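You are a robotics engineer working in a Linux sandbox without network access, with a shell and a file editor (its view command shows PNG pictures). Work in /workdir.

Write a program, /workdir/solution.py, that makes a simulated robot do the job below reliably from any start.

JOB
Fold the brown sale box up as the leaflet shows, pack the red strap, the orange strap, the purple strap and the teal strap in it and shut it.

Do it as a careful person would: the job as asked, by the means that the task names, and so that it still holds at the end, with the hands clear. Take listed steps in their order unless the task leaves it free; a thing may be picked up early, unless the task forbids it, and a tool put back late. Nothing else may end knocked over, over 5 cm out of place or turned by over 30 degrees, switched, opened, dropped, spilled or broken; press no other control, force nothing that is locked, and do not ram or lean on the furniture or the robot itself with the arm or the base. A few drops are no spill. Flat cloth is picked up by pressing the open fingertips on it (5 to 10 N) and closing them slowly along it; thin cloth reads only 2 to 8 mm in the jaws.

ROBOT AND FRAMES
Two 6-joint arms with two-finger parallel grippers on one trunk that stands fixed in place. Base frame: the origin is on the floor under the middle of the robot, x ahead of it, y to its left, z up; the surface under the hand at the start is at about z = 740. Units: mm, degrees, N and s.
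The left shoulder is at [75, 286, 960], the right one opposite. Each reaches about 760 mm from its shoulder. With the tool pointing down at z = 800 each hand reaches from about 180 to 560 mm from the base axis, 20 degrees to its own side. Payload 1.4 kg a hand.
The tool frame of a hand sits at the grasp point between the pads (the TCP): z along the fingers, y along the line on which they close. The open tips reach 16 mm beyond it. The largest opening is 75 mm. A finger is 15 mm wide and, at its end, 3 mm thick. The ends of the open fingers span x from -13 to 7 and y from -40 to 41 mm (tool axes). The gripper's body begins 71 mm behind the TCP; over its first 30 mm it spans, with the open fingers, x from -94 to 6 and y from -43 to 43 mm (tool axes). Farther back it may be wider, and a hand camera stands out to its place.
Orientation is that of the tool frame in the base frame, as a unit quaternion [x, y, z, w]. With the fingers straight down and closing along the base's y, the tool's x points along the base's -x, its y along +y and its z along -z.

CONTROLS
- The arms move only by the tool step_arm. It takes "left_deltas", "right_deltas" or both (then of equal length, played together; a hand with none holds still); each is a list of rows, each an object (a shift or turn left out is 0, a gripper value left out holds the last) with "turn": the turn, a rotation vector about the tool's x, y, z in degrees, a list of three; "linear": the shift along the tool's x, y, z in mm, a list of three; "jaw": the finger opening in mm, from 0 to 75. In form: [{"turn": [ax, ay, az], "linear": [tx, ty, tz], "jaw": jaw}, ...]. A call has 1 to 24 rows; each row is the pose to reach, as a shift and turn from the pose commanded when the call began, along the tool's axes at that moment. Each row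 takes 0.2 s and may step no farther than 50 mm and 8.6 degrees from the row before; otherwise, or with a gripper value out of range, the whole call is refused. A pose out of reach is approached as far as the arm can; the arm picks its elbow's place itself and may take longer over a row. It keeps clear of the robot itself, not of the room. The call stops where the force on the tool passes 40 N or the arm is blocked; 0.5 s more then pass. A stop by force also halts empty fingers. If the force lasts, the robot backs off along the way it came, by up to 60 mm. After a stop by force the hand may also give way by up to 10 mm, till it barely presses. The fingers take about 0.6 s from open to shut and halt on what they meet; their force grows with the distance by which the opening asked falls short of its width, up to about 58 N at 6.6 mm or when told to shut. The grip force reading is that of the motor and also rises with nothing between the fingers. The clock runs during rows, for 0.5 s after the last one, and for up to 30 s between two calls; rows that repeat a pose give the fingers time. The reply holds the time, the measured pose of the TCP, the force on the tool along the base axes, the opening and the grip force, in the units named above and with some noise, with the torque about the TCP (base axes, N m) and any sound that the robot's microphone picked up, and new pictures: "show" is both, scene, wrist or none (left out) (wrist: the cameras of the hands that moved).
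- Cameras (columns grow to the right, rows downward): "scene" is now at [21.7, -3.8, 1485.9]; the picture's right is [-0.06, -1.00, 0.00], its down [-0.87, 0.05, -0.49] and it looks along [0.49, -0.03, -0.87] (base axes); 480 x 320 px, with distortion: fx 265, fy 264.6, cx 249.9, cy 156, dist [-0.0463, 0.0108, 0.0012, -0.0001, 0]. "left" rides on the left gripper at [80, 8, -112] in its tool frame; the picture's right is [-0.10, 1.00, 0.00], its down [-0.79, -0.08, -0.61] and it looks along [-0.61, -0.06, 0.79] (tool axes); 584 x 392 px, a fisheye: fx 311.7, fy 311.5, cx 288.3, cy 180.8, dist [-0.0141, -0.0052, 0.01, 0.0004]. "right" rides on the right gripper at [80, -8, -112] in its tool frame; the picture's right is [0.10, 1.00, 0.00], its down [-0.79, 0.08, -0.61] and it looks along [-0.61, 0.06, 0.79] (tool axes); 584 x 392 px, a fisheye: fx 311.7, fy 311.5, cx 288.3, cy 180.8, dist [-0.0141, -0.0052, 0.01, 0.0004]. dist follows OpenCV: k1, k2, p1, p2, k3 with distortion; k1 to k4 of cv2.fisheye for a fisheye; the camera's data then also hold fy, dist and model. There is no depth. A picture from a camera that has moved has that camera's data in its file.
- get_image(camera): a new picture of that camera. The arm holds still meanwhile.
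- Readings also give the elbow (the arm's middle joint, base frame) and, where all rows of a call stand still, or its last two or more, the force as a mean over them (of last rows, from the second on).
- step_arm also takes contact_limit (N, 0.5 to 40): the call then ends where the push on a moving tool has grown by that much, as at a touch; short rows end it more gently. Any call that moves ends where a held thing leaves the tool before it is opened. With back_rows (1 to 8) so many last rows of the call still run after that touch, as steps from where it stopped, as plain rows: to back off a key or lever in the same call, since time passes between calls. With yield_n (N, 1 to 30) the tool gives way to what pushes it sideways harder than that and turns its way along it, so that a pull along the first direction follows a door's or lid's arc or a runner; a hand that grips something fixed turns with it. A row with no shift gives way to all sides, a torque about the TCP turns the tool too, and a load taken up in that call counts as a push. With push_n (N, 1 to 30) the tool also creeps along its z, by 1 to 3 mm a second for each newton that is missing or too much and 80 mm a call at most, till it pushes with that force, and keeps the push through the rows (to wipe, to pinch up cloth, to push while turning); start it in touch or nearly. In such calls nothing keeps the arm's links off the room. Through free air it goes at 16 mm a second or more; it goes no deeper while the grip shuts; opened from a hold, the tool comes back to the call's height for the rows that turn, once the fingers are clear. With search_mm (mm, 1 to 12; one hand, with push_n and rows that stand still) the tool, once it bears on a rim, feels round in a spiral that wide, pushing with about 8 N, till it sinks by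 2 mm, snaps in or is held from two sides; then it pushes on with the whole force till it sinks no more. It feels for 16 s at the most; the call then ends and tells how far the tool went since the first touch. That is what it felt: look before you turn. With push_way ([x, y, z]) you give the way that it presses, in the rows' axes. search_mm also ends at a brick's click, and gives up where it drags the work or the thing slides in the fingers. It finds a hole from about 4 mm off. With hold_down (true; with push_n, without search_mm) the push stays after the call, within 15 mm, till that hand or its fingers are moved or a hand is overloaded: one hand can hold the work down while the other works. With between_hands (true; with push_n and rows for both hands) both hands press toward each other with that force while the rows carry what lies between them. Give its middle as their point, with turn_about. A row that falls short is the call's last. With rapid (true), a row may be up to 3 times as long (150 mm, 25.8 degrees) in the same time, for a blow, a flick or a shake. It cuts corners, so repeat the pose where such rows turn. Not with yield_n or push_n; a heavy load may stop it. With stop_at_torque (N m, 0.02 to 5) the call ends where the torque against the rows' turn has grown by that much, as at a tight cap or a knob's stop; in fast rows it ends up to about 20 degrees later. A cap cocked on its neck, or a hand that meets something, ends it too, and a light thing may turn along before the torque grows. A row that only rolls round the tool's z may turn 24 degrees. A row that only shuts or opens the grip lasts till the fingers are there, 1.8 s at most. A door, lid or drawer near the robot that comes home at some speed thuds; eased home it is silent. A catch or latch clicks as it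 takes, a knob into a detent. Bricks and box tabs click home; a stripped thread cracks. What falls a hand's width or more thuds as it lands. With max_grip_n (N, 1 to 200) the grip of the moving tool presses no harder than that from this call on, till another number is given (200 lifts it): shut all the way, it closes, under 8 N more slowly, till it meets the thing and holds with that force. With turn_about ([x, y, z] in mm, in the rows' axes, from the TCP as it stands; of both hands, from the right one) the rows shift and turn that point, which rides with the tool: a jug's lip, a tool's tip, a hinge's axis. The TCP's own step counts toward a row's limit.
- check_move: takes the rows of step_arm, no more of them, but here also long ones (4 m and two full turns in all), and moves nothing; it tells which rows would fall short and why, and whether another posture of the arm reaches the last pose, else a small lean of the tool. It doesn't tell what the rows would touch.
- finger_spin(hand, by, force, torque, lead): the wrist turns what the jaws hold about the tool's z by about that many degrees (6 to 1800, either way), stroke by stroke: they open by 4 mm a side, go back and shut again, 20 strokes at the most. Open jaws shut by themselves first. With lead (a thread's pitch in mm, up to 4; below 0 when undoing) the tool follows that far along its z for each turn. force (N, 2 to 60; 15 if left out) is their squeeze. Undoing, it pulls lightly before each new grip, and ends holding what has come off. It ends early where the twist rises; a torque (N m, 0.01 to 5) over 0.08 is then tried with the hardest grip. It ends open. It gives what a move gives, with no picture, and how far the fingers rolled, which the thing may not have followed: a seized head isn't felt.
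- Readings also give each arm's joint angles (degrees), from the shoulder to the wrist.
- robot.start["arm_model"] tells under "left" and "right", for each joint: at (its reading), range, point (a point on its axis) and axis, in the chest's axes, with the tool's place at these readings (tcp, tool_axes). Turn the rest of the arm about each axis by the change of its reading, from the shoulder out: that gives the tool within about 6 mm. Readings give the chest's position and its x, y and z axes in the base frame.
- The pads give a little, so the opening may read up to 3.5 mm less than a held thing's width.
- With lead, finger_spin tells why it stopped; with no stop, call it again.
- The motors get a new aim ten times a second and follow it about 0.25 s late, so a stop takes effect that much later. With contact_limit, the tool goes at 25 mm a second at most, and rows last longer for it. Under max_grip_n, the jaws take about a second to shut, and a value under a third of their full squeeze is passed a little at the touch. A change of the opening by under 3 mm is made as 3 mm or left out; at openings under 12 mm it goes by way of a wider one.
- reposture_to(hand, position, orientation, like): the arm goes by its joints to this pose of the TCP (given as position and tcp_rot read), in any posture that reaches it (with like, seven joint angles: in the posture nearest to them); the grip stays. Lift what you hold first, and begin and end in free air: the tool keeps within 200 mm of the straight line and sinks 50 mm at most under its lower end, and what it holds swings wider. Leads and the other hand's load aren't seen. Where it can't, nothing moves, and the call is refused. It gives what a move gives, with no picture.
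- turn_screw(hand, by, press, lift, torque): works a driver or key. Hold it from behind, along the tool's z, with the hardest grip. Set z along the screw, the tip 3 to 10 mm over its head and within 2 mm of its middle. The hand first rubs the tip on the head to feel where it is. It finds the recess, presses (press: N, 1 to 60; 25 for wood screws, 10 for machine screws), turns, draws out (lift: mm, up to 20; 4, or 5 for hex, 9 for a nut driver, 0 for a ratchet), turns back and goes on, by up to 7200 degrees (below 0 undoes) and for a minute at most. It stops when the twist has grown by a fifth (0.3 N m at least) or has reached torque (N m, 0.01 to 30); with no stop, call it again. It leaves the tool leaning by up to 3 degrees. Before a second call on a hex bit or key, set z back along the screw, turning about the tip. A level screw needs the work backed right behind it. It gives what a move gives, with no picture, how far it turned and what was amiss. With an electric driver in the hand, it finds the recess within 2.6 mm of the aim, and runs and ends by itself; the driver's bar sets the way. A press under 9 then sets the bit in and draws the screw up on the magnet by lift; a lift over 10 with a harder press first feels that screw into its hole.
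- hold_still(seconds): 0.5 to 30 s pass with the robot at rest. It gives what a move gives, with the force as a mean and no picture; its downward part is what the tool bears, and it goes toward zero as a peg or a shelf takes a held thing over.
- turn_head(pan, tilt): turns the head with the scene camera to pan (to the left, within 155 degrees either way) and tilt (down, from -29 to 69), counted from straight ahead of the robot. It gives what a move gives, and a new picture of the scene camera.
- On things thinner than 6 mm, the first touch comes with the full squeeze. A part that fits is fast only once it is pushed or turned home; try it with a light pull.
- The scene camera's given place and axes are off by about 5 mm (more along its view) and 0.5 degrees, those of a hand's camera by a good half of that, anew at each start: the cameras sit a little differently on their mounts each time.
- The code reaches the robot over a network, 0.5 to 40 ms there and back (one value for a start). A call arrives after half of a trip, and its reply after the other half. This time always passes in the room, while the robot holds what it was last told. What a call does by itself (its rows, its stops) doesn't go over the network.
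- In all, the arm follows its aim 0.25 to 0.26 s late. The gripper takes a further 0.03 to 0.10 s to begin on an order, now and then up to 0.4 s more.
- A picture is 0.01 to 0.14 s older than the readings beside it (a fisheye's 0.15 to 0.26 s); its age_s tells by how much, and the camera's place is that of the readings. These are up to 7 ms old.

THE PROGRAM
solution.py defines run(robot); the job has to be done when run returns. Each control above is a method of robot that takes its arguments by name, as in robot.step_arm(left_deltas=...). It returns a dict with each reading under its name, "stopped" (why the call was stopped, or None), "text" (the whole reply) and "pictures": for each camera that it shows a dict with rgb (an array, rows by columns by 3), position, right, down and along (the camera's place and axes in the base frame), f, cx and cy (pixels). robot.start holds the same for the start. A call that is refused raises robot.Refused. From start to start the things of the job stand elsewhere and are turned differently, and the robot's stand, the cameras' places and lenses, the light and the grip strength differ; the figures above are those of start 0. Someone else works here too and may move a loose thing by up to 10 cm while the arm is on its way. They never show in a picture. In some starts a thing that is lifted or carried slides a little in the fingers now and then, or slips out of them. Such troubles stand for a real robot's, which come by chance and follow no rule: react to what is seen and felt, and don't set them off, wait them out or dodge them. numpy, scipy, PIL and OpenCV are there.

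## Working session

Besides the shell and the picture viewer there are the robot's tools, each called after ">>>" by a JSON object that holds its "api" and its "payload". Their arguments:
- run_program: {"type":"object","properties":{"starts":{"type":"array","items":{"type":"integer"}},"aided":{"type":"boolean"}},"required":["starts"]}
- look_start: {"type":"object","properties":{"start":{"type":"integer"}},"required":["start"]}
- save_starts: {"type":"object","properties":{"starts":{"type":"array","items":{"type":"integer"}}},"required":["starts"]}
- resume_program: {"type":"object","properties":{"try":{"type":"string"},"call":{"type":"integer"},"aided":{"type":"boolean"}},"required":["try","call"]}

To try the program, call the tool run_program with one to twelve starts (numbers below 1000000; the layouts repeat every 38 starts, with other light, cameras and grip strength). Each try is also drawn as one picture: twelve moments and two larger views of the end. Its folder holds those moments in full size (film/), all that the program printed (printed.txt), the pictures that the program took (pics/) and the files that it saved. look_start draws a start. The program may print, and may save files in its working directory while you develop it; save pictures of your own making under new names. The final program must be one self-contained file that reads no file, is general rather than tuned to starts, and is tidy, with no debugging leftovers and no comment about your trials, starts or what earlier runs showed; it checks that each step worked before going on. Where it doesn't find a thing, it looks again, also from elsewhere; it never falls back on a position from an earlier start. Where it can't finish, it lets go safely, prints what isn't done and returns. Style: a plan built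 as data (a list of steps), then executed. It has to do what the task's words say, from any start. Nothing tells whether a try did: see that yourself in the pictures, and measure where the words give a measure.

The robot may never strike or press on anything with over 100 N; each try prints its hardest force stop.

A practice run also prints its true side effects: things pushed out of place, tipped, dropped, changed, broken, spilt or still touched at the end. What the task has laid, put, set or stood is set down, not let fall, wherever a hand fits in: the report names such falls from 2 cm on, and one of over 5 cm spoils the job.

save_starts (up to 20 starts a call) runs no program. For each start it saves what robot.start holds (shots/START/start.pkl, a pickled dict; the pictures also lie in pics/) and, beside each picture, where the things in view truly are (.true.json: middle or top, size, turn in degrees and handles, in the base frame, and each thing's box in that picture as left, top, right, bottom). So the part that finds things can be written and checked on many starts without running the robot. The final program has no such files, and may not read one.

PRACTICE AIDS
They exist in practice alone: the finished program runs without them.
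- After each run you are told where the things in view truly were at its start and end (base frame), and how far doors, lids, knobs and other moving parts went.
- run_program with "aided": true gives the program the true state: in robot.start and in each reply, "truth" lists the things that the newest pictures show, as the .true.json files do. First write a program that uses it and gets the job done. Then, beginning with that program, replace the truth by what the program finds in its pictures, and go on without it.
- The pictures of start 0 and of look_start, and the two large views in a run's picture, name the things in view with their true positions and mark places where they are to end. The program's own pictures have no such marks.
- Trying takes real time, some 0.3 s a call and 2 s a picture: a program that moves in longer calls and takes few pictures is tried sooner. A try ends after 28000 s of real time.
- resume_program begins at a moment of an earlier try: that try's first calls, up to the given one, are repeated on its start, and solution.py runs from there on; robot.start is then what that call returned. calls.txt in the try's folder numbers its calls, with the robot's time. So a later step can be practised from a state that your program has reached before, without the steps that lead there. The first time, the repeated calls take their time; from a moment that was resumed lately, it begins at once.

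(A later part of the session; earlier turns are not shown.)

>>> {"api": "resume_program", "payload": {"try": "098_start1", "call": 359, "aided": true}}

```text
start 1: the program ran to its end; ended at 869 s after 45 calls; force stops 0; side effects: none; picture: runs/099_start1/film.png
truly, at the start (base frame, mm): brown sale box middle [390.0, -96.0, 741.0], turned 1.0 degrees; red strap middle [642.0, 340.0, 750.0], turned 92.0 degrees; brown sale box inside top [390.0, -94.0, 743.0], turned 1.0 degrees; orange strap middle [520.0, 357.0, 750.0], turned -107.0 degrees; purple strap middle [430.0, -369.0, 750.0], turned 40.0 degrees; teal strap middle [517.0, -411.0, 750.0], turned 61.0 degrees; brown sale box left lid wing middle [289.0, 122.0, 741.0], turned to 0.0 degrees (shut 90.0, open 0.0); brown sale box lid middle [385.0, 121.0, 741.0], turned to 0.0 degrees (shut 90.0, open 0.0); brown sale box left back ear middle [282.0, 12.0, 741.0], turned to 0.0 degrees (shut 90.0, open 0.0); brown sale box back wall middle [387.0, 15.0, 741.0], turned to -0.0 degrees (shut 90.0, open 0.0); brown sale box left front ear middle [287.0, -211.0, 741.0], turned to -0.0 degrees (shut 90.0, open 0.0); brown sale box front wall middle [393.0, -207.0, 741.0], turned to -0.0 degrees (shut 90.0, open 0.0); brown sale box wall top middle [394.0, -235.0, 741.0], turned to -0.0 degrees (shut 90.0, open 0.0); brown sale box inner wall middle [395.0, -263.0, 741.0], turned to 0.0 degrees (shut 90.0, open 0.0); brown sale box lid flap middle [382.0, 222.0, 741.0], turned to 0.0 degrees (shut 90.0, open 0.0); brown sale box left side middle [284.0, -99.0, 741.0], turned to -0.0 degrees (shut 90.0, open 0.0)
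truly, at the end (base frame, mm): brown sale box middle [401.0, -108.0, 742.0], turned 1.0 degrees; red strap middle [529.0, 274.0, 750.0], turned 84.0 degrees; brown sale box inside top [401.0, -106.0, 743.0], turned 1.0 degrees; orange strap middle [520.0, 357.0, 750.0], turned -107.0 degrees; purple strap middle [525.0, -319.0, 750.0], turned 48.0 degrees; teal strap middle [517.0, -411.0, 750.0], turned 61.0 degrees; brown sale box left lid wing middle [302.0, 111.0, 744.0], turned to 7.0 degrees (shut 90.0, open 0.0); brown sale box lid middle [398.0, 110.0, 741.0], turned to 0.0 degrees (shut 90.0, open 0.0); brown sale box lid flap middle [397.0, 188.0, 761.0], turned to 97.3 degrees (shut 90.0, open 0.0); brown sale box left back ear middle [346.0, -26.0, 766.0], turned to 92.3 degrees (shut 90.0, open 0.0); brown sale box back wall middle [400.0, 4.0, 742.0], turned to -0.0 degrees (shut 90.0, open 0.0); brown sale box right lid wing middle [494.0, 114.0, 744.0], turned to 7.4 degrees (shut 90.0, open 0.0); brown sale box left side middle [319.0, -109.0, 766.0], turned to 89.7 degrees (shut 90.0, open 0.0); brown sale box right side middle [482.0, -107.0, 766.0], turned to 90.3 degrees (shut 90.0, open 0.0); brown sale box wall top middle [402.0, -191.0, 790.0], turned to 93.8 degrees (shut 90.0, open 0.0); brown sale box front wall middle [402.0, -195.0, 766.0], turned to 89.4 degrees (shut 90.0, open 0.0)
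truly, parts that move: brown sale box left lid wing turns from 90 (shut) to 0 (open) degrees: 0 at the start, 0 to 19.2 on the way, 7 at the end; brown sale box lid turns from 90 (shut) to 0 (open) degrees: 0 at the start, 0 to 0.1 on the way, 0 at the end; brown sale box left back ear turns from 90 (shut) to 0 (open) degrees: 0 at the start, 0 to 92.7 on the way, 92.3 at the end; brown sale box back wall turns from 90 (shut) to 0 (open) degrees: -0 at the start, -0.1 to -0 on the way, -0 at the end; brown sale box left front ear turns from 90 (shut) to 0 (open) degrees: -0 at the start, -0 to 90.1 on the way, 89.6 at the end; brown sale box front wall turns from 90 (shut) to 0 (open) degrees: -0 at the start, -0.1 to 90.5 on the way, 89.4 at the end; brown sale box wall top turns from 90 (shut) to 0 (open) degrees: -0 at the start, -0 to 97.3 on the way, 93.8 at the end; brown sale box inner wall turns from 90 (shut) to 0 (open) degrees: 0 at the start, 0 to 106.1 on the way, 85.3 at the end
```

```bash
cd /workdir && cat $(ls -d runs/*|tail -1)/log.txt | cut -c1-160
```

```text
  v0 l 0.91 box [ 405.2 -107.6    0.7] err [ 6.2 -0.6 -0.3]   
  down w74.2 g0.1 pin -28.3 z3.5 out 45.8 z-1.4 F-9,26 A0.1 box[ 399. -107.]
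  grip w63.7 g9.8 pin -20.7 z1.6 out 43.0 z-0.8 F1,20 A0.1 box[ 400. -107.]
  r-2/58 w63.7 g10.3 pin -20.9 z1.8 out 42.8 z-0.6 F1,20 A0.2 box[ 400. -107.]
  r0/58 w63.7 g9.9 pin -21.4 z1.8 out 42.3 z1.7 F3,21 A3.4 box[ 400. -107.]
  r3/58 w63.4 g8.7 pin -21.6 z2.0 out 41.7 z5.3 F2,21 A8.2 box[ 400. -107.]
  r6/58 w63.0 g6.4 pin -21.9 z2.0 out 40.8 z8.3 F4,21 A12.5 box[ 400. -107.]
  r10/57 w56.2 g0.1 pin -21.1 z1.6 out 34.4 z11.0 F-1,22 A0.1 box[ 400. -107.]
  r15/56 w56.2 g0.0 pin -21.9 z2.0 out 32.6 z15.7 F2,22 A0.1 box[ 400. -107.]
  rest w74.9 g0.1 pin -18.6 z72.8 out 56.3 z73.4 F-5,-1 A0.1 box[ 400. -107.]
  v1 l 0.90 box [ 407.4 -108.     0.5] err [ 7.4 -1.  -0.5]   
  down w74.2 g0.1 pin -28.3 z2.7 out 45.8 z-1.9 F-5,24 A0.1 box[ 400. -107.]
  grip w62.6 g13.5 pin -20.6 z1.7 out 41.9 z-0.7 F2,20 A0.1 box[ 401. -107.]
  r-2/57 w62.6 g13.2 pin -21.0 z1.5 out 41.6 z-0.9 F1,20 A0.3 box[ 401. -107.]
  r0/57 w62.6 g12.8 pin -21.6 z1.4 out 41.0 z1.5 F2,20 A3.7 box[ 401. -107.]
  r3/57 w62.6 g11.6 pin -21.7 z1.5 out 40.9 z4.4 F2,21 A7.9 box[ 401. -107.]
  r6/57 w62.3 g10.2 pin -22.0 z1.3 out 40.0 z7.3 F3,21 A12.4 box[ 401. -107.]
  r10/56 w61.6 g15.0 pin -22.0 z1.8 out 38.7 z12.1 F3,21 A18.8 box[ 401. -107.]
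  r15/55 w60.8 g9.7 pin -22.8 z1.7 out 36.1 z16.8 F2,21 A26.6 box[ 401. -107.]
  rest w74.9 g0.1 pin -17.8 z73.9 out 57.1 z74.6 F3,-1 A7.4 box[ 401. -107.]
  v2 l 0.88 box [ 407.1 -107.1    0.2] err [ 6.1 -0.1 -0.8]  | off: W+ 0(7)
  down w74.9 g0.0 pin -24.3 z-1.2 out 50.5 z-5.2 F1,22 A0.2 box[ 401. -107.]
  grip w65.9 g15.2 pin -24.5 z-0.9 out 41.2 z-4.9 F4,22 A0.2 box[ 401. -108.]
  r-2/60 w65.5 g13.4 pin -24.2 z-0.5 out 41.2 z-3.2 F2,20 A2.0 box[ 401. -108.]
  r0/60 w65.5 g13.6 pin -24.2 z-0.7 out 41.3 z-0.6 F3,19 A6.0 box[ 401. -108.]
  r3/60 w65.5 g12.7 pin -24.3 z-0.4 out 41.2 z2.9 F4,20 A8.1 box[ 401. -108.]
  r6/60 w65.2 g10.9 pin -24.5 z-0.4 out 40.3 z6.2 F3,19 A13.0 box[ 401. -108.]
  r10/59 w64.4 g8.0 pin -24.7 z-0.1 out 38.8 z10.6 F4,19 A19.2 box[ 401. -108.]
  r15/58 w59.8 g0.0 pin -23.0 z0.1 out 34.8 z15.6 F4,20 A7.0 box[ 401. -108.]
  rest w74.9 g0.1 pin -27.2 z74.0 out 47.7 z73.6 F0,-1 A7.0 box[ 401. -108.]
```

```bash
cd /workdir && wc -l src/*.py && cat src/h_ops.py
```

```text
  104 src/a_math.py
   41 src/b_kin.py
   80 src/c_model.py
  109 src/d_view.py
  226 src/e_world.py
  186 src/f_hand.py
  118 src/g_job.py
  558 src/h_ops.py
   54 src/i_plan.py
   89 src/x_dev.py
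 1565 total


def find_everything(job):
    """Finds the box, the table's edge and the straps, and has each hand learn its errors by the box."""
    world = job.world
    job.robot.turn_head(pan=0, tilt=60)
    job.edge, job.bare = world.bare_table(job.survey())
    job.work = vec(max(397, job.edge + 85), -90 * world.mirror, 0)
    for colour in STRAPS:
        job.strap(colour)
    for hand, side in ((job.left, 1), (job.right, -1)):
        centre = (apply(inv(TABLE) @ world.box(), (0, 75 + 110 * side * world.mirror, 0)) + (360, 110 * side, 0)) / 2
        views = []
        for shift, R in (((-30, 20 * side, 140), tool(0)), ((-20, -20 * side, 100), tool(-80 * side, -60 * side, 15)),
                         ((0, 0, 100), tool(40 * side, -30 * side, 20))):
            job.alone(hand).travel(Aim(centre + shift, R, 75), TABLE)
            views.append(hand.view())
        world.calibrate_mount(views)
        if sum(world.update(view) for view in views) < 2:
            raise Trouble(f'the {hand.name} hand does not see the box where the head saw it')


def strap_aim(spot, body, tilt, jaw, up=0, speed=200):
    """The fingers round a strap that lies at this spot, or so much above it."""
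    R = tool(body, body, tilt)
    return Aim(spot + (12 + up) * Z + 6 * R[:, 2] + (lowest_corner(R) - 1) * R[:, 0], R, jaw, speed=speed)


def strap_path(spot, body, tilt):
    return [strap_aim(spot, body, tilt, 75, up) for up in (65, 0)]


def pick(job, hand, colour, tilt):
    """Takes a strap by its rim, with the tool leaning outward by tilt."""
    for _ in range(4):
        spot = job.strap(colour)
        body = hand.outward(spot, TABLE)
        job.alone(hand).travel(strap_aim(spot, body, tilt, 75, 65), TABLE)
        view = hand.view()
        job.world.age(hand.name, hand.q)
        seen, _ = job.world.find_strap(view, colour), job.straps.pop(colour)
        if seen is None:
            continue
        job.straps[colour] = seen
        if np.linalg.norm(seen - spot) < 25:
            break
    else:
        raise Trouble(f'the {colour} strap is not where it was')
    hand.go(strap_aim(seen, body, tilt, 75, 24), within=TABLE)
    hand.settle(2)
    del job.straps[colour]
    hand.go(strap_aim(seen, body, tilt, 75, speed=60), strap_aim(seen, body, tilt, 0), within=TABLE, rest=7, max_grip_n=20)
    hand.go(strap_aim(seen, body, tilt, 0, 15, speed=80), within=TABLE, rest=1)
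    hand.carries = (colour, tilt, seen)
    check_grip(hand)


def check_grip(hand):
    if not 1.5 * STRAP_RADIUS < hand.width < 2.3 * STRAP_RADIUS:
        colour, hand.carries = hand.carries[0], None
        raise Trouble(f'the {colour} strap is not in the fingers')


def carry(hand, spot, body, within=None):
    hand.travel(strap_aim(spot, body, hand.carries[1], 0, 62), within)
    check_grip(hand)


def set_down(hand, spot, body, within=None):
    """Lowers the strap that the hand carries onto the spot, and lets go of it there."""
    tilt = hand.carries[1]
    hand.go(strap_aim(spot, body, tilt, 0, 28, speed=120), within=within)
    hand.settle(2)
    check_grip(hand)
    hand.go(strap_aim(spot, body, tilt, 0, speed=60), within=within, rest=2)
    hand.carries, jaw = None, hand.width + 11
    hand.go(strap_aim(spot, body, tilt, jaw), within=within)
    hand.go(strap_aim(spot, body, tilt, jaw, 20, speed=80), strap_aim(spot, body, tilt, jaw, 65), within=within)


def clearance(job, points):
    """How far points on the table are from all that the blank sweeps on its way to the work place,
    and from where the fingers need room there."""
    world, least = job.world, np.inf
    blank = [((-SIDE_EDGE, -INNER), (SIDE_EDGE, 290)), ((-SIDE, -INNER_EDGE), (SIDE, FLAP_EDGE))]
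    for part in np.linspace(0, 1, 9):
        local = apply(inv(world.box(world.x[:3] + part * (job.work - world.x[:3]))) @ TABLE, points)[..., :2]
        for low, high in blank + [((-25, -260), (45, -INNER_EDGE))] * int(part):
            least = np.minimum(least, np.linalg.norm(local - np.clip(local, low, high), axis=-1))
    return least


def free_spot(job, hand, colour):
    """Bare table near a strap, within easy reach and clear of the work and of the other straps."""
    distance = lambda spot: np.linalg.norm(GRID[..., :2] - spot[:2], axis=2)
    others = np.min([distance(job.strap(other)) for other in STRAPS if other != colour], 0)
    own = job.strap(colour)
    bare = np.maximum(job.bare, np.where(distance(own) < 100, np.minimum(job.bare + 90, 45), 0))
    cost = distance(own) + 20 * sum(np.maximum(0, short) for short in (
        60 - clearance(job, GRID), 90 - others, 50 - bare, job.edge + 60 - GRID[..., 0], np.abs(GRID[..., 1]) - 400,
        np.abs(distance(hand.chain.points[0]) - 370) - 120))
    return GRID[np.unravel_index(cost.argmin(), cost.shape)]


def make_room(job):
    """Moves aside each strap that lies in the way of the folding, or too far off to be packed from there."""
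    for colour in STRAPS:
        for _ in range(2):
            put_back(job)
            spot = job.strap(colour)
            hand = job.nearest(spot)
            path = lambda spot, tilt: strap_path(spot, hand.outward(spot, TABLE), tilt)
            if clearance(job, spot) > STRAP_RADIUS + 15 and hand.room(path(spot, 16), TABLE) > 5:
                break
            target = free_spot(job, hand, colour)
            tilt = hand.choose((0, 8, 16, 24, 32, 39, 46), lambda t: path(spot, t) + path(target, t), TABLE)
            pick(job, hand, colour, tilt)
            carry(hand, target, hand.outward(target, TABLE), TABLE)
            set_down(hand, target, hand.outward(target, TABLE), TABLE)
            seen = job.world.find_strap(hand.view(), colour)
            if seen is None:
                raise Trouble(f'the {colour} strap is not where it was put')
            job.straps[colour] = seen


def put_back(job):
    """Sets a strap that is still in a hand down where it was taken from."""
    for hand in job.hands:
        if hand.carries:
            spot = hand.carries[2]
            carry(hand, spot, hand.outward(spot, TABLE), TABLE)
            set_down(hand, spot, hand.outward(spot, TABLE), TABLE)


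def is_square(job, shift, turn):
    off = job.world.x[:3] - job.work
    return np.linalg.norm(off[:2]) < shift and abs(np.degrees(off[2])) < turn


def square_up(job):
    """Slides the box to where both arms reach all round it, with a fingertip of each hand pressed on it."""
    world = job.world
    for _ in range(5):
        if is_square(job, 12, 3):
            return
        on_table = lambda p, x=None: apply(inv(TABLE) @ world.box(x), p)
        on_lid = [(x, y, CARD) for y in (255, 225, 195) for x in (0, 40)]
        places = {job.hand(FRONT_END): (0, -30, CARD),
                  job.hand(LID_END): next((p for p in on_lid if on_table(p)[0] > job.edge + 35), on_lid[-1])}
        tools = {}
        for hand, place in places.items():
            ends = [on_table(place), on_table(place, job.work)]
            body = hand.outward(np.mean(ends, 0), TABLE)
            tools[hand] = hand.choose([tool(body, body, tilt) for tilt in (0, 8, 16, 24, 32, 40)],
                                      lambda R: [Aim(p + up * Z, R, 0) for p in ends for up in (0, 70)], TABLE)
            hand.travel(Aim(ends[0] + 70 * Z, tools[hand], 0), TABLE)
            job.look(hand)
        steps = np.abs((job.work - world.x[:3]) * (1, 1, 200)).sum() / 12
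        slip = np.clip(.3 * (job.work - world.x[:3]), (-10, -10, -.08), (10, 10, .08))
        poses = np.linspace(world.x[:3], job.work + slip, 3 + int(steps))
        paths = {hand: np.array([on_table(place, x) for x in poses]) for hand, place in places.items()}
        tip = lambda hand, k, up=0, **options: Aim(paths[hand][k] + up * Z, tools[hand], 0, **options)
        together = lambda aims, rest: play({hand: hand.rows(aims(hand), TABLE, rest) for hand in paths})
        together(lambda hand: [tip(hand, 0, 8, speed=100)], 3)
        together(lambda hand: [tip(hand, 0, speed=30), tip(hand, 0, push=-10 * Z)], 2)
        together(lambda hand: [tip(hand, k + 1, push=5 * unit(way) - 10 * Z)
                               for k, way in enumerate(np.diff(paths[hand], axis=0))], 2)
        together(lambda hand: [tip(hand, -1), tip(hand, -1, 70, speed=120)], 3)
        world.x[world.BOX] = job.work
        world.loosen(12, 4)
        for hand in places:
            job.look(hand)
    raise Trouble('the box does not slide into place')


class Bender:
    """Bends a panel up with one hand.  One fingertip pins the card down inside the crease, while the
    other takes the panel by its edge.  The tool rolls about the pin to raise that other finger."""

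    def __init__(self, hand, name, along, body, roll, held=False):
        _, crease, self.way, _ = PANELS[name]
        self.hand, self.name, self.upright, self.roll, self.held = hand, name, tool(body), roll, held
        self.crease = vec(*crease, 0) + along * np.abs(np.cross(self.way, Z))
        self.length = max((vec(*corner) - crease) @ self.way[:2] for part in family(name) for corner in PANELS[part][3])
        self.finger = -int(np.sign(self.upright[:, 1] @ self.way))
        self.stand(0)
        self.press = np.interp(np.linalg.norm(hand.from_shoulder(self.pin)[:2]), (320, 440), (19, 23))

    def stand(self, rest):
        """Puts the pin as far in as the open jaws span, with the panel resting at this angle."""
        self.inside = min(70.5 - self.length * cos(rest) - 2 * (rest > 20), 54)
        self.pin, self.radius = self.crease - self.inside * self.way + CARD * Z, min(self.inside - 14, .72 * self.length)

    def rolled(self, roll):
        return rot(np.cross(self.way, Z), roll) @ self.upright

    def above(self, height, roll=0, out=0, speed=200):
        return Aim(self.pin + height * Z + out * self.way, self.rolled(roll), 75, self.finger, speed=speed)

    def pinned(self, roll, jaw, share=1., **options):
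        return Aim(self.pin, self.rolled(roll), jaw, self.finger, -share * self.press * Z, **options)

    def on_face(self, angle):
        """A place on the outside of the panel, when that stands at this angle."""
        return self.crease + CARD / 2 * Z + rot(np.cross(self.way, Z), angle) @ (self.radius * self.way - CARD / 2 * Z)

    def outer(self, angle, roll, jaw, up=0, **options):
        return Aim(self.on_face(angle) + up * Z, self.rolled(roll), jaw, -self.finger, **options)

    def pin_at(self):
        return self.hand.tip(self.pinned(0, self.hand.width))

    def span(self, roll, angle):
        """The opening at which the outer finger holds the panel at this angle."""
        if angle < 90 + roll:
            return self.inside * cos(roll) + self.length * cos(angle - roll) + 1.4 * (sin(angle - roll) - sin(roll))
        return (self.inside * sin(angle) + 1.4 * (1 + cos(angle))) / sin(angle - roll)

    def come_down(self, rest):
        """Straddles the panel and presses the pin down; a flat panel needs the outer finger on the table."""
        self.stand(rest)
        hand, top, out = self.hand, self.length * sin(rest), 6 * (rest >= 55)
        roll = np.interp(rest, (5, 9, 20), (-4.3, -1, 0))
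        hand.go(self.above(top + 9, roll, out, 80))
        hand.settle(1, 3)
        if out:
            hand.go(self.above(top - 15, roll, out, 80), rest=0)
        if rest > 8:
            hand.go(self.above(6, roll, 0, 80))
            hand.settle()
        hand.go(self.above(0, roll, 0, 30), *[self.pinned(roll, 75, share) for share in (.3, .55, .75, .9, 1)], rest=1)
        if abs(self.pin_at()[2] - CARD) > 7:
            raise Trouble('the fingertip does not bear on the card')
        return roll

    def pry(self, rest, most):
        """Lifts a low panel by the friction on its edge; returns the roll and the angle that it ends at."""
        hand, first, flat = self.hand, self.come_down(rest), rest < 8
        span = self.inside + self.length * cos(rest) - 2
        hand.go(self.pinned(first, self.length + 3 if flat else span - 6, span=span), max_grip_n=11)
        if rest < 30:
            self.inside, self.pin[:2] = hand.width + 1.5 - self.length * cos(rest), self.pin_at()[:2]
        angle = lambda roll: roll + asin(sin(rest) + (2 * flat + self.inside * sin(roll)) / self.length)
        reach = hand.choose(range(self.roll, 20, -4), lambda roll: [self.pinned(roll, 45)])
        last = max([roll for roll in range(reach + 1) if angle(roll) <= most], default=0)
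        rolls = [roll for roll in (first + 2, 3, 6, *range(10, self.roll, 5)) if roll < last] + [last]
        spans = [min(hand.width, self.span(roll, angle(roll)) - 2) for roll in rolls]
        hand.go(*[self.pinned(roll, span - 5, span=span, speed=30 if roll < 11 else 50)
                  for roll, span in zip(rolls, spans)], rest=1)
        return last, angle(last)

    def close_over(self, roll, most):
        """Shuts the jaws on a panel that stands steep enough to slide on the finger; returns its angle."""
        reached = min(90 + roll + asin((self.inside * cos(roll) - 7) / self.length), most)
        span = self.span(roll, reached)
        spans = np.linspace(self.hand.width, span, max(2, int((self.hand.width - span) / 3.1) + 1))[1:]
        self.hand.go(*[self.pinned(roll, span) for span in spans], rest=4, max_grip_n=30)
        return reached

    def release(self, roll):
        self.hand.go(*[self.pinned(roll, jaw) for jaw in np.linspace(self.hand.width + 4, 75, 4)],
                     self.pinned(0, 75, .5), self.above(70, speed=120), rest=2)

    def lay_over(self, rest, most, force):
        """Sweeps a steep panel over with the outer fingertip on its face, and presses it down with that tip."""
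        self.come_down(rest)
        reaches = [self.on_face(angle) - self.pin for angle in (100, 112, 124, 136, 146, 154)]
        path = [(asin(v[2] / np.linalg.norm(v)), np.linalg.norm(v)) for v in reaches]
        path = [*np.linspace((0, 75), path[0], 6)[1:-1], *path]
        self.hand.go(*[self.pinned(roll, jaw, .9, speed=70) for roll, jaw in path], rest=2, max_grip_n=25)
        roll, jaw = path[-1]
        self.hand.go(*[self.outer(angle, roll, jaw, push=-push * Z)
                       for angle, roll, push in np.linspace((154, roll, 16), (most, 3, force), 6)[1:]], rest=8, max_grip_n=60)
        self.hand.go(self.outer(142, 3, jaw, speed=60), self.outer(120, 3, (jaw + 75) / 2, speed=100),
                     *[self.outer(angle, 3, 75, up, speed=100) for angle, up in ((95, 0), (65, 0), (65, 40))],
                     self.above(70), rest=2)

    def push_over(self, rest, most, force):
        """Does the same with shut fingers and no pin, where the other hand holds the box."""
        self.radius = .76 * self.length
        shut = lambda angle, out=0, up=0, **options: Aim(
            self.on_face(angle) + (2.6 * sin(angle) + out) * self.way + up * Z, self.upright, 0, **options)
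        self.hand.go(shut(rest, 20, 40), rest=2)
        self.hand.go(shut(rest, 20, speed=100), rest=1, max_grip_n=30)
        self.hand.go(*[shut(angle, push=-inward * self.way, speed=70) for angle, inward in np.linspace((rest, 0), (138, 2), 7)],
                     shut(most - 4, push=-4 * self.way - 3 * Z), rest=2)
        self.hand.go(*[shut(most, push=-4.5 * self.way - share * force * Z) for share in (.4, .6, .8, 1)], rest=8)
        self.hand.go(*[shut(angle, speed=100) for angle in (most - 8, 125, 105, 85)], shut(65, 8), shut(65, 8, 40),
                     self.above(70), rest=2)


def bend(job, bender, wanted, most):
    """Bends a panel, by up to `most` degrees, till it rests at the wanted angle or more."""
    name, force = bender.name, 22 if bender.held else 16
    bender.hand.travel(bender.above(70))
    for _ in range(10):
        job.look(bender.hand)
        rest = job.angle(name)
        if rest >= wanted:
            return
        if not is_square(job, 35, 12):
            raise Trouble('the box has slid away')
        job.world.expect(name, rest + 25, 25)
        if rest < 55:
            roll, reached = bender.pry(rest, most)
            if reached - roll > 68 and most > 120:
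                reached = bender.close_over(roll, most)
            bender.release(roll)
            job.world.expect(name, max(rest, .5 * reached), 15)
        else:
            (bender.push_over if bender.held else bender.lay_over)(rest, most, force)
            force = min(force + 4, 27)
            job.world.expect(name, 85, 12)
            for ear in family(name)[1:]:
                job.world.expect(ear, -10, 8)
    raise Trouble(f'the {name} panel does not stay up')


def fold_side(job, name):
    bend(job, Bender(job.hold('by the lid'), name, -30, 90, roll=44, held=True), 86, 153)


def crease_top(job):
    """Bends the top of the front wall, so that it gives first later on and a fingertip gets under the inner wall."""
    bend(job, Bender(job.alone(job.hand(FRONT_END)), 'top', -25, 0, roll=40), 12, 56)


def crease_on_lid(job, name, along, body, wanted, most):
    bend(job, Bender(job.alone(job.hand(LID_END)), name, along, body, roll=44), wanted, most)


def tuck_ear(job, side, end):
    """Turns an ear in: one finger swings it square, then the other takes it round against the side wall."""
    mark = '+' if side > 0 else '-'
    name, most = ('back ear' if end == LID_END else 'front ear') + mark, 164
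    hand = job.hold('by the front' if end == LID_END else 'by the lid')
    lean = max(0, 42 / np.tan(np.radians(job.world.angles()['side' + mark])))

    def aim(R, out, along, z, jaw, finger, speed):
        tip = vec(side * (SIDE + out), end * (EAR + along), z) - (6.5 - lowest_corner(R)) * R[:, 0]
        return Aim(tip, R, jaw, finger * side * int(np.sign(R[0, 1])), speed=speed)

    def swing(R, a, z=10, speed=70):
        out = np.interp(a, (0, 30), (lean, 0)) - 44 * sin(a) + 1.4 * cos(a)
        return aim(R, out, 44 * cos(a) + 1.4 * sin(a), z, 65, 1, speed)

    def squeeze(R, a, z=28, speed=70, along=None):
        wall = np.interp(a, (135, 155), (lean, 1))
        out = wall - 46 * sin(a) + np.interp(a, (45, 90, 135), (5.5, 2, -1.4))
        jaw = (wall + np.interp(a, (30, 80, 130, 150), (7, 16, 16, 1.5)) - out) / abs(R[0, 1])
        return aim(R, out, along or 46 * cos(a) + 1.4 * sin(a), z, jaw, -1, speed)

    R = hand.choose([tool(end * body, -end * 90, tilt) for tilt in (0, 10, 20, 30) for body in (85, 78, 71, 64)],
                    lambda R: [swing(R, -35, 70), swing(R, 95), squeeze(R, 20), squeeze(R, most), squeeze(R, 60, 70)])
    hand.travel(swing(R, -30, 70, 200))
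    for _ in range(4):
        job.look(hand)
        rest = job.angle(name)
        if rest >= 76:
            return
        job.world.expect(name, 65, 35)
        if rest < 35:
            first = min(rest, -15) - 14 - .7 * (90 - abs(bearing(-R[:, 0]))) * (side * end < 0)
            hand.go(swing(R, first, 70, 200), rest=2)
            hand.go(swing(R, first, 10, 100), *[swing(R, a) for a in np.linspace(first, 98, 12)[1:]], rest=1)
            hand.go(swing(R, 65, 15, 100), swing(R, 35, 25, 100), aim(R, -20, 66, 28, 65, 1, 150), rest=0)
        else:
            hand.go(squeeze(R, 20, 70, 200, 66), rest=2)
        hand.go(squeeze(R, 20, 28, 150, 66), *[squeeze(R, a) for a in np.linspace(20, most, 16)], rest=4, max_grip_n=25)
        hand.go(*[squeeze(R, a) for a in (145, 130, 110, 85, 65)], squeeze(R, 65, 70, 150))
        most = min(most + 8, 172)
        job.world.expect('side' + mark, 86, 4)
        for ear in family('side' + mark)[1:]:
            job.world.expect(ear, 80 if ear == name else job.world.angles()[ear], 20 if ear == name else 2)
    raise Trouble(f'the {name} does not stay in')


def nudge_panel(job, hand, name, place, way, past):
    """Pushes an upright panel with shut fingers, till it is so far past this place; returns its angle."""
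    aim = lambda R, on, up=0, speed=200: Aim(place + (on - 4.4) * way + up * Z, R, 0, speed=speed)
    R = hand.choose([tool(90 * abs(way[0]), hand.outward(place), tilt) for tilt in (0, 8, 16, 24, 32)],
                    lambda R: [aim(R, -18, 40), aim(R, past)])
    hand.travel(aim(R, -18, 40))
    hand.go(aim(R, -18, 0, 100), aim(R, past, 0, 40), rest=2)
    hand.go(aim(R, -10, 0, 40), aim(R, -10, 40, 150))
    job.world.expect(name, 86, 6)
    job.look(hand)
    return job.angle(name)


def true_up(job, side):
    """Sets a side wall upright, so that its front ear lies level under the top of the front wall, and
    takes that ear back if it has gone in too far to lie against the wall."""
    hand, mark = job.hold('by the lid'), '+' if side > 0 else '-'
    if job.world.angles()['front ear' + mark] > 96:
        nudge_panel(job, hand, 'front ear' + mark, vec(side * (SIDE - 42), -EAR, 38), -Y, 6)
    if nudge_panel(job, hand, 'side' + mark, vec(side * SIDE, -30, 40), -side * X, 4) < 80:
        raise Trouble('the side wall leans outward')


def behind_front(z, gap, tilt, inward=0, down=0, out=0, speed=40):
    """One fingertip on the outside of the front wall, and the other so far in from it."""
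    return Aim((0, -FRONT - CARD / 2 - out, z), tool(0, 90, tilt), gap / cos(tilt), -1, (0, inward, -down), speed=speed)


def raise_front(job, hand):
    """Swings the front wall upright: from under the inner wall's edge, or by its face if it stands up already."""
    shut = lambda y, z, speed=70: Aim((0, y, z), tool(0, 90, 45), 0, 1, speed=speed)
    hand.travel(shut(-212, 50, 200))
    job.look(hand)
    rest = job.angle('front')
    if rest < 28:
        radius = lambda a: np.interp(a, (0, 30), (90, 84))
        hand.go(shut(-208, 8))
        hand.settle()
        hand.go(shut(-200, 3), shut(-180, 3), *[shut(-FRONT - radius(a) * cos(a), 1.4 + radius(max(a, 30)) * sin(a))
                                               for a in (8, 15, 25, 40, 55, 70, 85, 97)], rest=1)
    else:
        hand.go(behind_front(12, 53, 45, out=70, speed=100), *[
            behind_front(38 * sin(a), min(53, 98 - .7 * a), 45, a / 25, out=38 * cos(a), speed=70)
            for a in (20, 35, 50, 65, 80, 90)], rest=1)


def roll_front(job):
    """Raises the front wall, wipes its top and the inner wall down over the ears, and presses the tabs home."""
    world, hand = job.world, job.hold('from behind')
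    raise_front(job, hand)
    for name, angle in dict(front=50, top=45, inner=50).items():
        world.expect(name, angle, 25)
    wipe = lambda inside, z, tilt, clear, push: Aim(
        (0, inside - FRONT, z), tool(0, 90, tilt), (inside + clear) / cos(tilt), 1, (0, *push), speed=40)
    for stretch in (((17, 81, 45, 14, (3.3, -2)), (25, 75, 45, 10, (3, -3.5))), ((30, 68, 40, 7, (2, -4.3)),),
                    ((34, 59, 30, 5, (.8, -5)),), ((35, 50, 21, 3, (0, -5)),), ((34, 41, 13, 1.4, (0, -5)),),
                    ((32, 28, 6, 1.4, (0, -5)),), ((25, 16, 0, 1.4, (0, -4)),)):
        hand.go(*[wipe(*at) for at in stretch], rest=2, max_grip_n=25)
    if hand.tip(behind_front(15, 24, 0))[2] > 27:
        raise Trouble('the inner wall does not go down')
    clicks, wall = hand.clicks, lambda z, jaw=0, **options: Aim((0, -83 + 2.5 * (z > 50), z), tool(0), jaw, **options)
    for squeeze in (45, 50, 58, 58):
        hand.go(behind_front(15, 0, 0), rest=10, max_grip_n=squeeze)
        for ease in (15, 7):
            hand.go(wall(15), rest=5, max_grip_n=ease)
        hand.go(wall(8, push=-10 * Z, speed=15))
        if hand.clicks > clicks:
            break
    hand.go(wall(9, 30), max_grip_n=25)
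    hand.go(wall(75, 30), wall(75), rest=5)
    if hand.clicks == clicks:
        raise Trouble('the tabs of the inner wall did not click home')
    hand.settle()
    hand.go(wall(53, speed=40), wall(53, push=-25 * Z))
    hand.go(wall(53), wall(90, speed=100), wall(90, 75), rest=4)
    for name in ('top', 'inner', 'side+', 'side-', 'front ear+', 'front ear-'):
        world.expect(name, 90, 1.5)
    world.expect('front', 85, 15)
    job.look(hand)
    if job.angle('front') < 82:
        raise Trouble('the front wall has sprung back')


def behind_lid(angle, x=0, up=135, out=0, body=0, roll=0, jaw=0, push=(0, 0, 0), speed=100):
    """A fingertip on the outside of the lid, which has swung by this angle: first with the back wall,
    then on its own."""
    T = placed(dict(back=min(angle, 90), lid=max(angle - 90, 0)))['lid']
    R = rot(-X, np.interp(angle, (35, 90, 170), (62, 48, 45))) @ rot(-Y, roll) @ tool(body)
    return Aim(apply(T, (x, LID + up, -out)), R, jaw, -1 if body > -45 else 1, push, speed=speed)


def get_under_lid(job, hand):
    low = job.angle('back') - 8
    hand.travel(Aim((0, 330, 110), behind_lid(0).R, 0))
    hand.go(Aim((0, 320, min(behind_lid(low).tip[2], 110)), behind_lid(0).R, 0, speed=100), rest=1)
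    return np.linspace(low, 85, 6)


def raise_back(job):
    """Lifts the lid off the table by a wing, then pushes the back wall upright from behind."""
    world, hand = job.world, job.hold('by the base')

    def at_wing(angle, jaw, up=0, wide=0, speed=100):
        R = tool(-90, 90, np.interp(angle, (0, 68), (-15, 10)))
        return Aim(apply(placed(dict(back=angle))['lid'], (.5 - WING - wide / 2, 240, 24)) + (12 - up) * R[:, 2],
                   R, jaw + wide, speed=speed)

    wide = (WING_EDGE - WING) * cos(world.angles()['wing-'])
    if job.angle('back') < 10:
        hand.travel(at_wing(0, 30, 60, wide, 200))
        job.look(hand)
        hand.go(at_wing(0, 30, 0, wide))
        hand.go(at_wing(0, 0, speed=30), rest=7, max_grip_n=15)
        for _ in range(3):
            if hand.width > 7:
                hand.wait(5)
        world.expect('back', 17, 8)
        world.expect('wing-', 55, 8)
        hand.go(*[at_wing(angle, 0) for angle in np.linspace(0, 68, 7)[1:]], rest=8)
        hand.go(*[at_wing(angle, 0) for angle in (55, 41, 28)], at_wing(28, 30, 0, wide, 50))
        hand.go(at_wing(28, 30, 70, wide))
        job.look(hand)
        if job.angle('back') < 10:
            raise Trouble('the lid has not come off the table')
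    angles = get_under_lid(job, hand)
    world.expect('back', 38, 12)
    hand.go(*[behind_lid(angle) for angle in (*angles, 100)], rest=20)
    hand.go(*[behind_lid(angle) for angle in (80, 60, 40, 28)], Aim((0, 330, 110), behind_lid(0).R, 0))
    job.survey()
    if job.angle('back') < 25:
        raise Trouble('the back wall has not been up')


def pack(job, colour):
    """Lays a strap flat in a free corner of the box."""
    world = job.world
    hand = next((hand for hand in job.hands if hand.carries), None) or job.nearest(job.strap(colour))
    end = LID_END if hand is job.hand(LID_END) else FRONT_END
    corners = [vec(30 * side, 30 * row * end, CARD) for row in (1, -1) for side in (1, -1)]
    corner = next(c for c in corners if all(np.linalg.norm(c - taken) > 1 for taken in job.packed.values()))
    body = -45 * end
    if not hand.carries:
        spot = apply(inv(world.box()) @ TABLE, job.strap(colour))
        pick(job, hand, colour, hand.choose((0, 8, 16, 24, 30), lambda tilt: strap_path(
            spot, hand.outward(spot), tilt) + strap_path(corner, body, tilt)))
    carry(hand, corner, body)
    job.look(hand)
    set_down(hand, corner, body)
    seen = world.find_strap(job.look(hand), colour)
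    if seen is None or np.linalg.norm(apply(inv(world.box()) @ TABLE, seen) - corner) > 18:
        raise Trouble(f'the {colour} strap does not lie in its corner')
    job.packed[colour] = corner


def shut(job):
    """Swings the lid down.  The hand's second finger tucks the springy wing in, which then holds the
    lid shut, and the flap slides in along the fingers that hold the rim."""
    world, hand = job.world, job.hold('by the rim')
    across = lambda angle, x, roll=30, **options: behind_lid(angle, x, 120, body=-90, roll=roll, jaw=50, **options)
    angles = get_under_lid(job, hand)
    world.expect('back', 65, 15)
    world.expect('lid', 50, 25)
    hand.go(*[behind_lid(angle) for angle in angles], behind_lid(90, -20, 130, body=-40),
            behind_lid(95, -40, 125, body=-90), across(105, -60, 10), across(115, -60))
    hand.go(across(115, -45, push=2 * X, speed=50), across(115, -33, push=3 * X, speed=50))
    for stretch in ([across(angle, -33, push=3 * X) for angle in (125, 135, 143, 152)],
                    [across(152, -40), across(152, -40, -5), across(152, 20, -5), across(152, 20, 0), across(162, 20, 0)],
                    [across(168, 20, 0)], [across(173, 20, 0)]):
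        hand.go(*stretch)
        if np.linalg.norm(hand.force) > 16:
            raise Trouble('the lid jams')
    rim = HOLDS['by the rim'][2]
    hand.other.go(Aim((0, -88, 58), rim, 75, speed=50), Aim((0, -130, 75), rim, 75), rest=0)
    hand.go(across(177, 20, 0), across(181, 20, 0), across(181, 20, 0, push=-8 * Z), rest=20)
    hand.go(across(181, 20, 0), across(181, 20, 0, out=10, speed=30), across(181, 20, 0, out=40), rest=0)
    world.expect('back', 90, 2)
    world.expect('lid', 88, 8)
    world.expect('wing-', 88, 2)
    job.survey()
    if job.angle('lid') < 85:
        raise Trouble('the lid has sprung open')
```

```bash
cd /workdir && cat src/g_job.py src/i_plan.py && cat mk.sh sh.sh lg.sh
```

```text
LID_END, FRONT_END = 1, -1
STRAPS = ('red', 'orange', 'purple', 'teal')

# Ways to hold the box down: the end whose hand does it, the place, the tool, the opening, the force.
HOLDS = {'by the front': (FRONT_END, (0, -121, CARD), tool(90, 90, 38), 75, 12),
         'by the lid': (LID_END, (0, 150, CARD), tool(-90, -90, 35), 75, 15),
         'from behind': (LID_END, (0, 28, CARD), tool(-90, -90, 40), 75, 20),
         'by the base': (FRONT_END, (0, -30, CARD), tool(90, 90, 25), 60, 18),
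         'by the rim': (FRONT_END, (0, -83.5, 53), tool(90, 90, 48), 75, 13)}


class Job:
    """The two hands and what they know of the table."""

    def __init__(self, robot):
        self.robot, self.world = robot, World(robot.start)
        self.left, self.right = self.hands = [Hand(robot, self.world, name) for name in HANDS]
        self.left.other, self.right.other = self.right, self.left
        self.found, self.seen, self.edge, self.bare, self.work = False, None, None, None, None
        self.straps, self.packed = {}, {}

    def hand(self, end):
        return self.left if end * self.world.mirror > 0 else self.right

    def aside(self, hand, x, y):
        side = 1 if hand is self.left else -1
        hand.travel(Aim((x, side * y, 240), tool(-side * 20), 0 if hand.carries else 75), TABLE)

    def park(self, hand):
        if hand.post != 'parked':
            self.aside(hand, 240, 340)
            hand.post = 'parked'

    def alone(self, hand):
        self.park(hand.other)
        return hand

    def hold(self, how):
        """Has one hand hold the box down; returns the other."""
        end, place, R, jaw, force = HOLDS[how]
        hand, place = self.hand(end), vec(*place)
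        if hand.post != how:
            self.alone(hand).travel(Aim(place + 70 * Z, R, jaw))
            self.look(hand)
            hand.go(Aim(place + 6 * Z, R, jaw, speed=100))
            hand.settle(1.5)
            press = Aim(place, R, jaw, push=-force * Z)
            hand.go(Aim(place, R, jaw, speed=30), press, rest=1)
            if abs(hand.tip(press)[2] - place[2]) > 7:
                raise Trouble(f'the hand does not bear on the box {how}')
            hand.post = how
        return hand.other

    def views(self):
        """The table from the head, with the arms out of the way, and then from each hand."""
        for hand in self.hands:
            self.park(hand)
        yield Picture(self.robot.get_image(camera='scene')['pictures']['scene'])
        for hand in self.hands:
            for place in ((300, 340), (400, 280), (380, 100)):
                self.aside(hand, *place)
                yield hand.view()
            self.park(hand)

    def survey(self):
        """Finds the box, wherever it is now; returns the view that shows it."""
        for view in self.views():
            self.seen = view
            self.world.loosen()
            if self.found and self.world.update(view):
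                return view
            yaw = np.degrees(self.world.x[2])
            self.world.search_box(view, yaw + np.arange(-45, 46, 3) if self.found else np.arange(0, 360, 4))
            if self.world.update(view):
                self.found = True
                return view
        raise Trouble('the box is nowhere to be seen')

    def look(self, hand):
        """Checks the box and its creases in a picture from this hand."""
        view = self.seen = hand.view()
        for shift, turn in ((2, 1), (10, 4)):
            self.world.loosen(shift, turn)
            if self.world.update(view):
                return view
        raise Trouble('the box is not where it was')

    def angle(self, name):
        """The angle of a crease in the last view, also if that is far from what was expected."""
        if name in self.world.unsure():
            self.world.expect(name, 50, 35)
            self.world.update(self.seen)
        if name in self.world.unsure():
            raise Trouble(f'the {name} panel does not show')
        return self.world.angles()[name]

    def strap(self, colour):
        """Where a strap was last seen; it is looked for if that is not known."""
        if colour not in self.straps:
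            spots = (self.world.find_strap(view, colour) for view in self.views())
            spot = next((spot for spot in spots if spot is not None), None)
            if spot is None:
                raise Trouble(f'the {colour} strap is nowhere to be seen')
            self.straps[colour] = spot
        return self.straps[colour]

    def nearest(self, spot):
        return self.left if spot[1] > 0 else self.right

    def let_go(self):
        """Takes both hands off the box; a strap stays in its hand."""
        for hand in sorted(self.hands, key=lambda hand: hand.post in HOLDS):
            if not hand.carries and hand.jaw < hand.width + 3:
                hand.jaw = min(hand.width + 15, 75)
                hand.wait(3)
            self.park(hand)


Step = namedtuple('Step', 'text action arguments', defaults=[()])

PLAN = [
    Step('find the box and the straps', find_everything),
    Step('move the straps out of the way', make_room),
    Step('slide the blank within reach', square_up),
    Step('fold the far side up', fold_side, ('side+',)),
    Step('fold the near side up', fold_side, ('side-',)),
    Step('crease the top of the front wall', crease_top),
    Step('turn the far back ear in', tuck_ear, (1, LID_END)),
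    Step('turn the near back ear in', tuck_ear, (-1, LID_END)),
    Step('turn the far front ear in', tuck_ear, (1, FRONT_END)),
    Step('turn the near front ear in', tuck_ear, (-1, FRONT_END)),
    Step('set the near side upright', true_up, (-1,)),
    Step('set the far side upright', true_up, (1,)),
    Step('roll the front wall over the ears and lock it', roll_front),
    Step('crease the flap', crease_on_lid, ('flap', 0, 0, 85, 168)),
    Step('crease the far wing', crease_on_lid, ('wing+', 225, -90, 87, 168)),
    Step('crease the near wing', crease_on_lid, ('wing-', 225, -90, 38, 92)),
    Step('fold the back wall up', raise_back),
    *[Step(f'pack the {colour} strap', pack, (colour,)) for colour in STRAPS],
    Step('shut the lid', shut)]
TRIES = 4


def carry_out(job, step):
    """Does a step, which checks itself; after trouble the hands let go and the box is found anew."""
    for attempt in range(TRIES):
        try:
            if attempt:
                job.let_go()
                job.survey()
                if step.action not in (find_everything, make_room, square_up, raise_back, pack, shut) \
                        and not is_square(job, 25, 8):
                    make_room(job)
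                    square_up(job)
            step.action(job, *step.arguments)
            return True
        except (Trouble, job.robot.Refused) as trouble:
            print(f'Trouble in "{step.text}": {trouble}')
    return False


def run(robot):
    job = Job(robot)
    done = next((k for k, step in enumerate(PLAN) if not carry_out(job, step)), len(PLAN))
    for finish in (put_back, Job.let_go):
        try:
            finish(job)
        except (Trouble, robot.Refused) as trouble:
            print(f'Trouble in letting go: {trouble}')
    print('Not done: ' + '; '.join(step.text for step in PLAN[done:]) if PLAN[done:] else 'The box is packed and shut.')
#!/bin/bash
# mk.sh LAST_STEP [state.pkl] : dev build (e.py appended if EXP=1)
cd /workdir
cat src/[a-i]_*.py > lib.py
cat lib.py src/x_dev.py > solution.py
if [ -n "$2" ]; then python3 - "$2" >> solution.py <<'P'
import sys,base64,zlib,pickle
print("import base64,zlib\nSTATE=pickle.loads(zlib.decompress(base64.b64decode(%r)))"%base64.b64encode(zlib.compress(open(sys.argv[1],'rb').read())))
print('resume at call',pickle.load(open(sys.argv[1],'rb'))['spy']['n'],file=sys.stderr)
P
else echo "STATE=None" >> solution.py; fi
echo "TRIES=${TRIES:-4}; VERB[0]=${VERB:-0}" >> solution.py
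echo "def go(job,k): steps(job,k,$1)" >> solution.py
if [ -n "$EXP" ]; then cat e.py >> solution.py; fi
python3 -m py_compile solution.py; date
#!/bin/bash
# sh.sh [RUN] [FIRST LAST]: condensed log
d=$(ls -d /workdir/runs/${1:-}* | tail -1)
awk -v a="${2:-0}" -v b="${3:-${2:-99}}" '/^== /{k=$2} k>=a&&k<=b' $d/log.txt | grep -E '==|[SFTIBLEW][+-]? -?[0-9?]|!!|Troub|FAIL|strap' | sed 's/box \[[^]]*\]//; s/\[ */[/g; s/  */ /g; s/\. / /g; s/\.\]/]/g' | cut -c1-150
#!/bin/bash
# lg.sh RUN FIRST [LAST] : log of these steps
awk -v a="$2" -v b="${3:-$2}" '/^== /{k=$2} k>=a&&k<=b' /workdir/runs/$1*/log.txt | cut -c1-170
```

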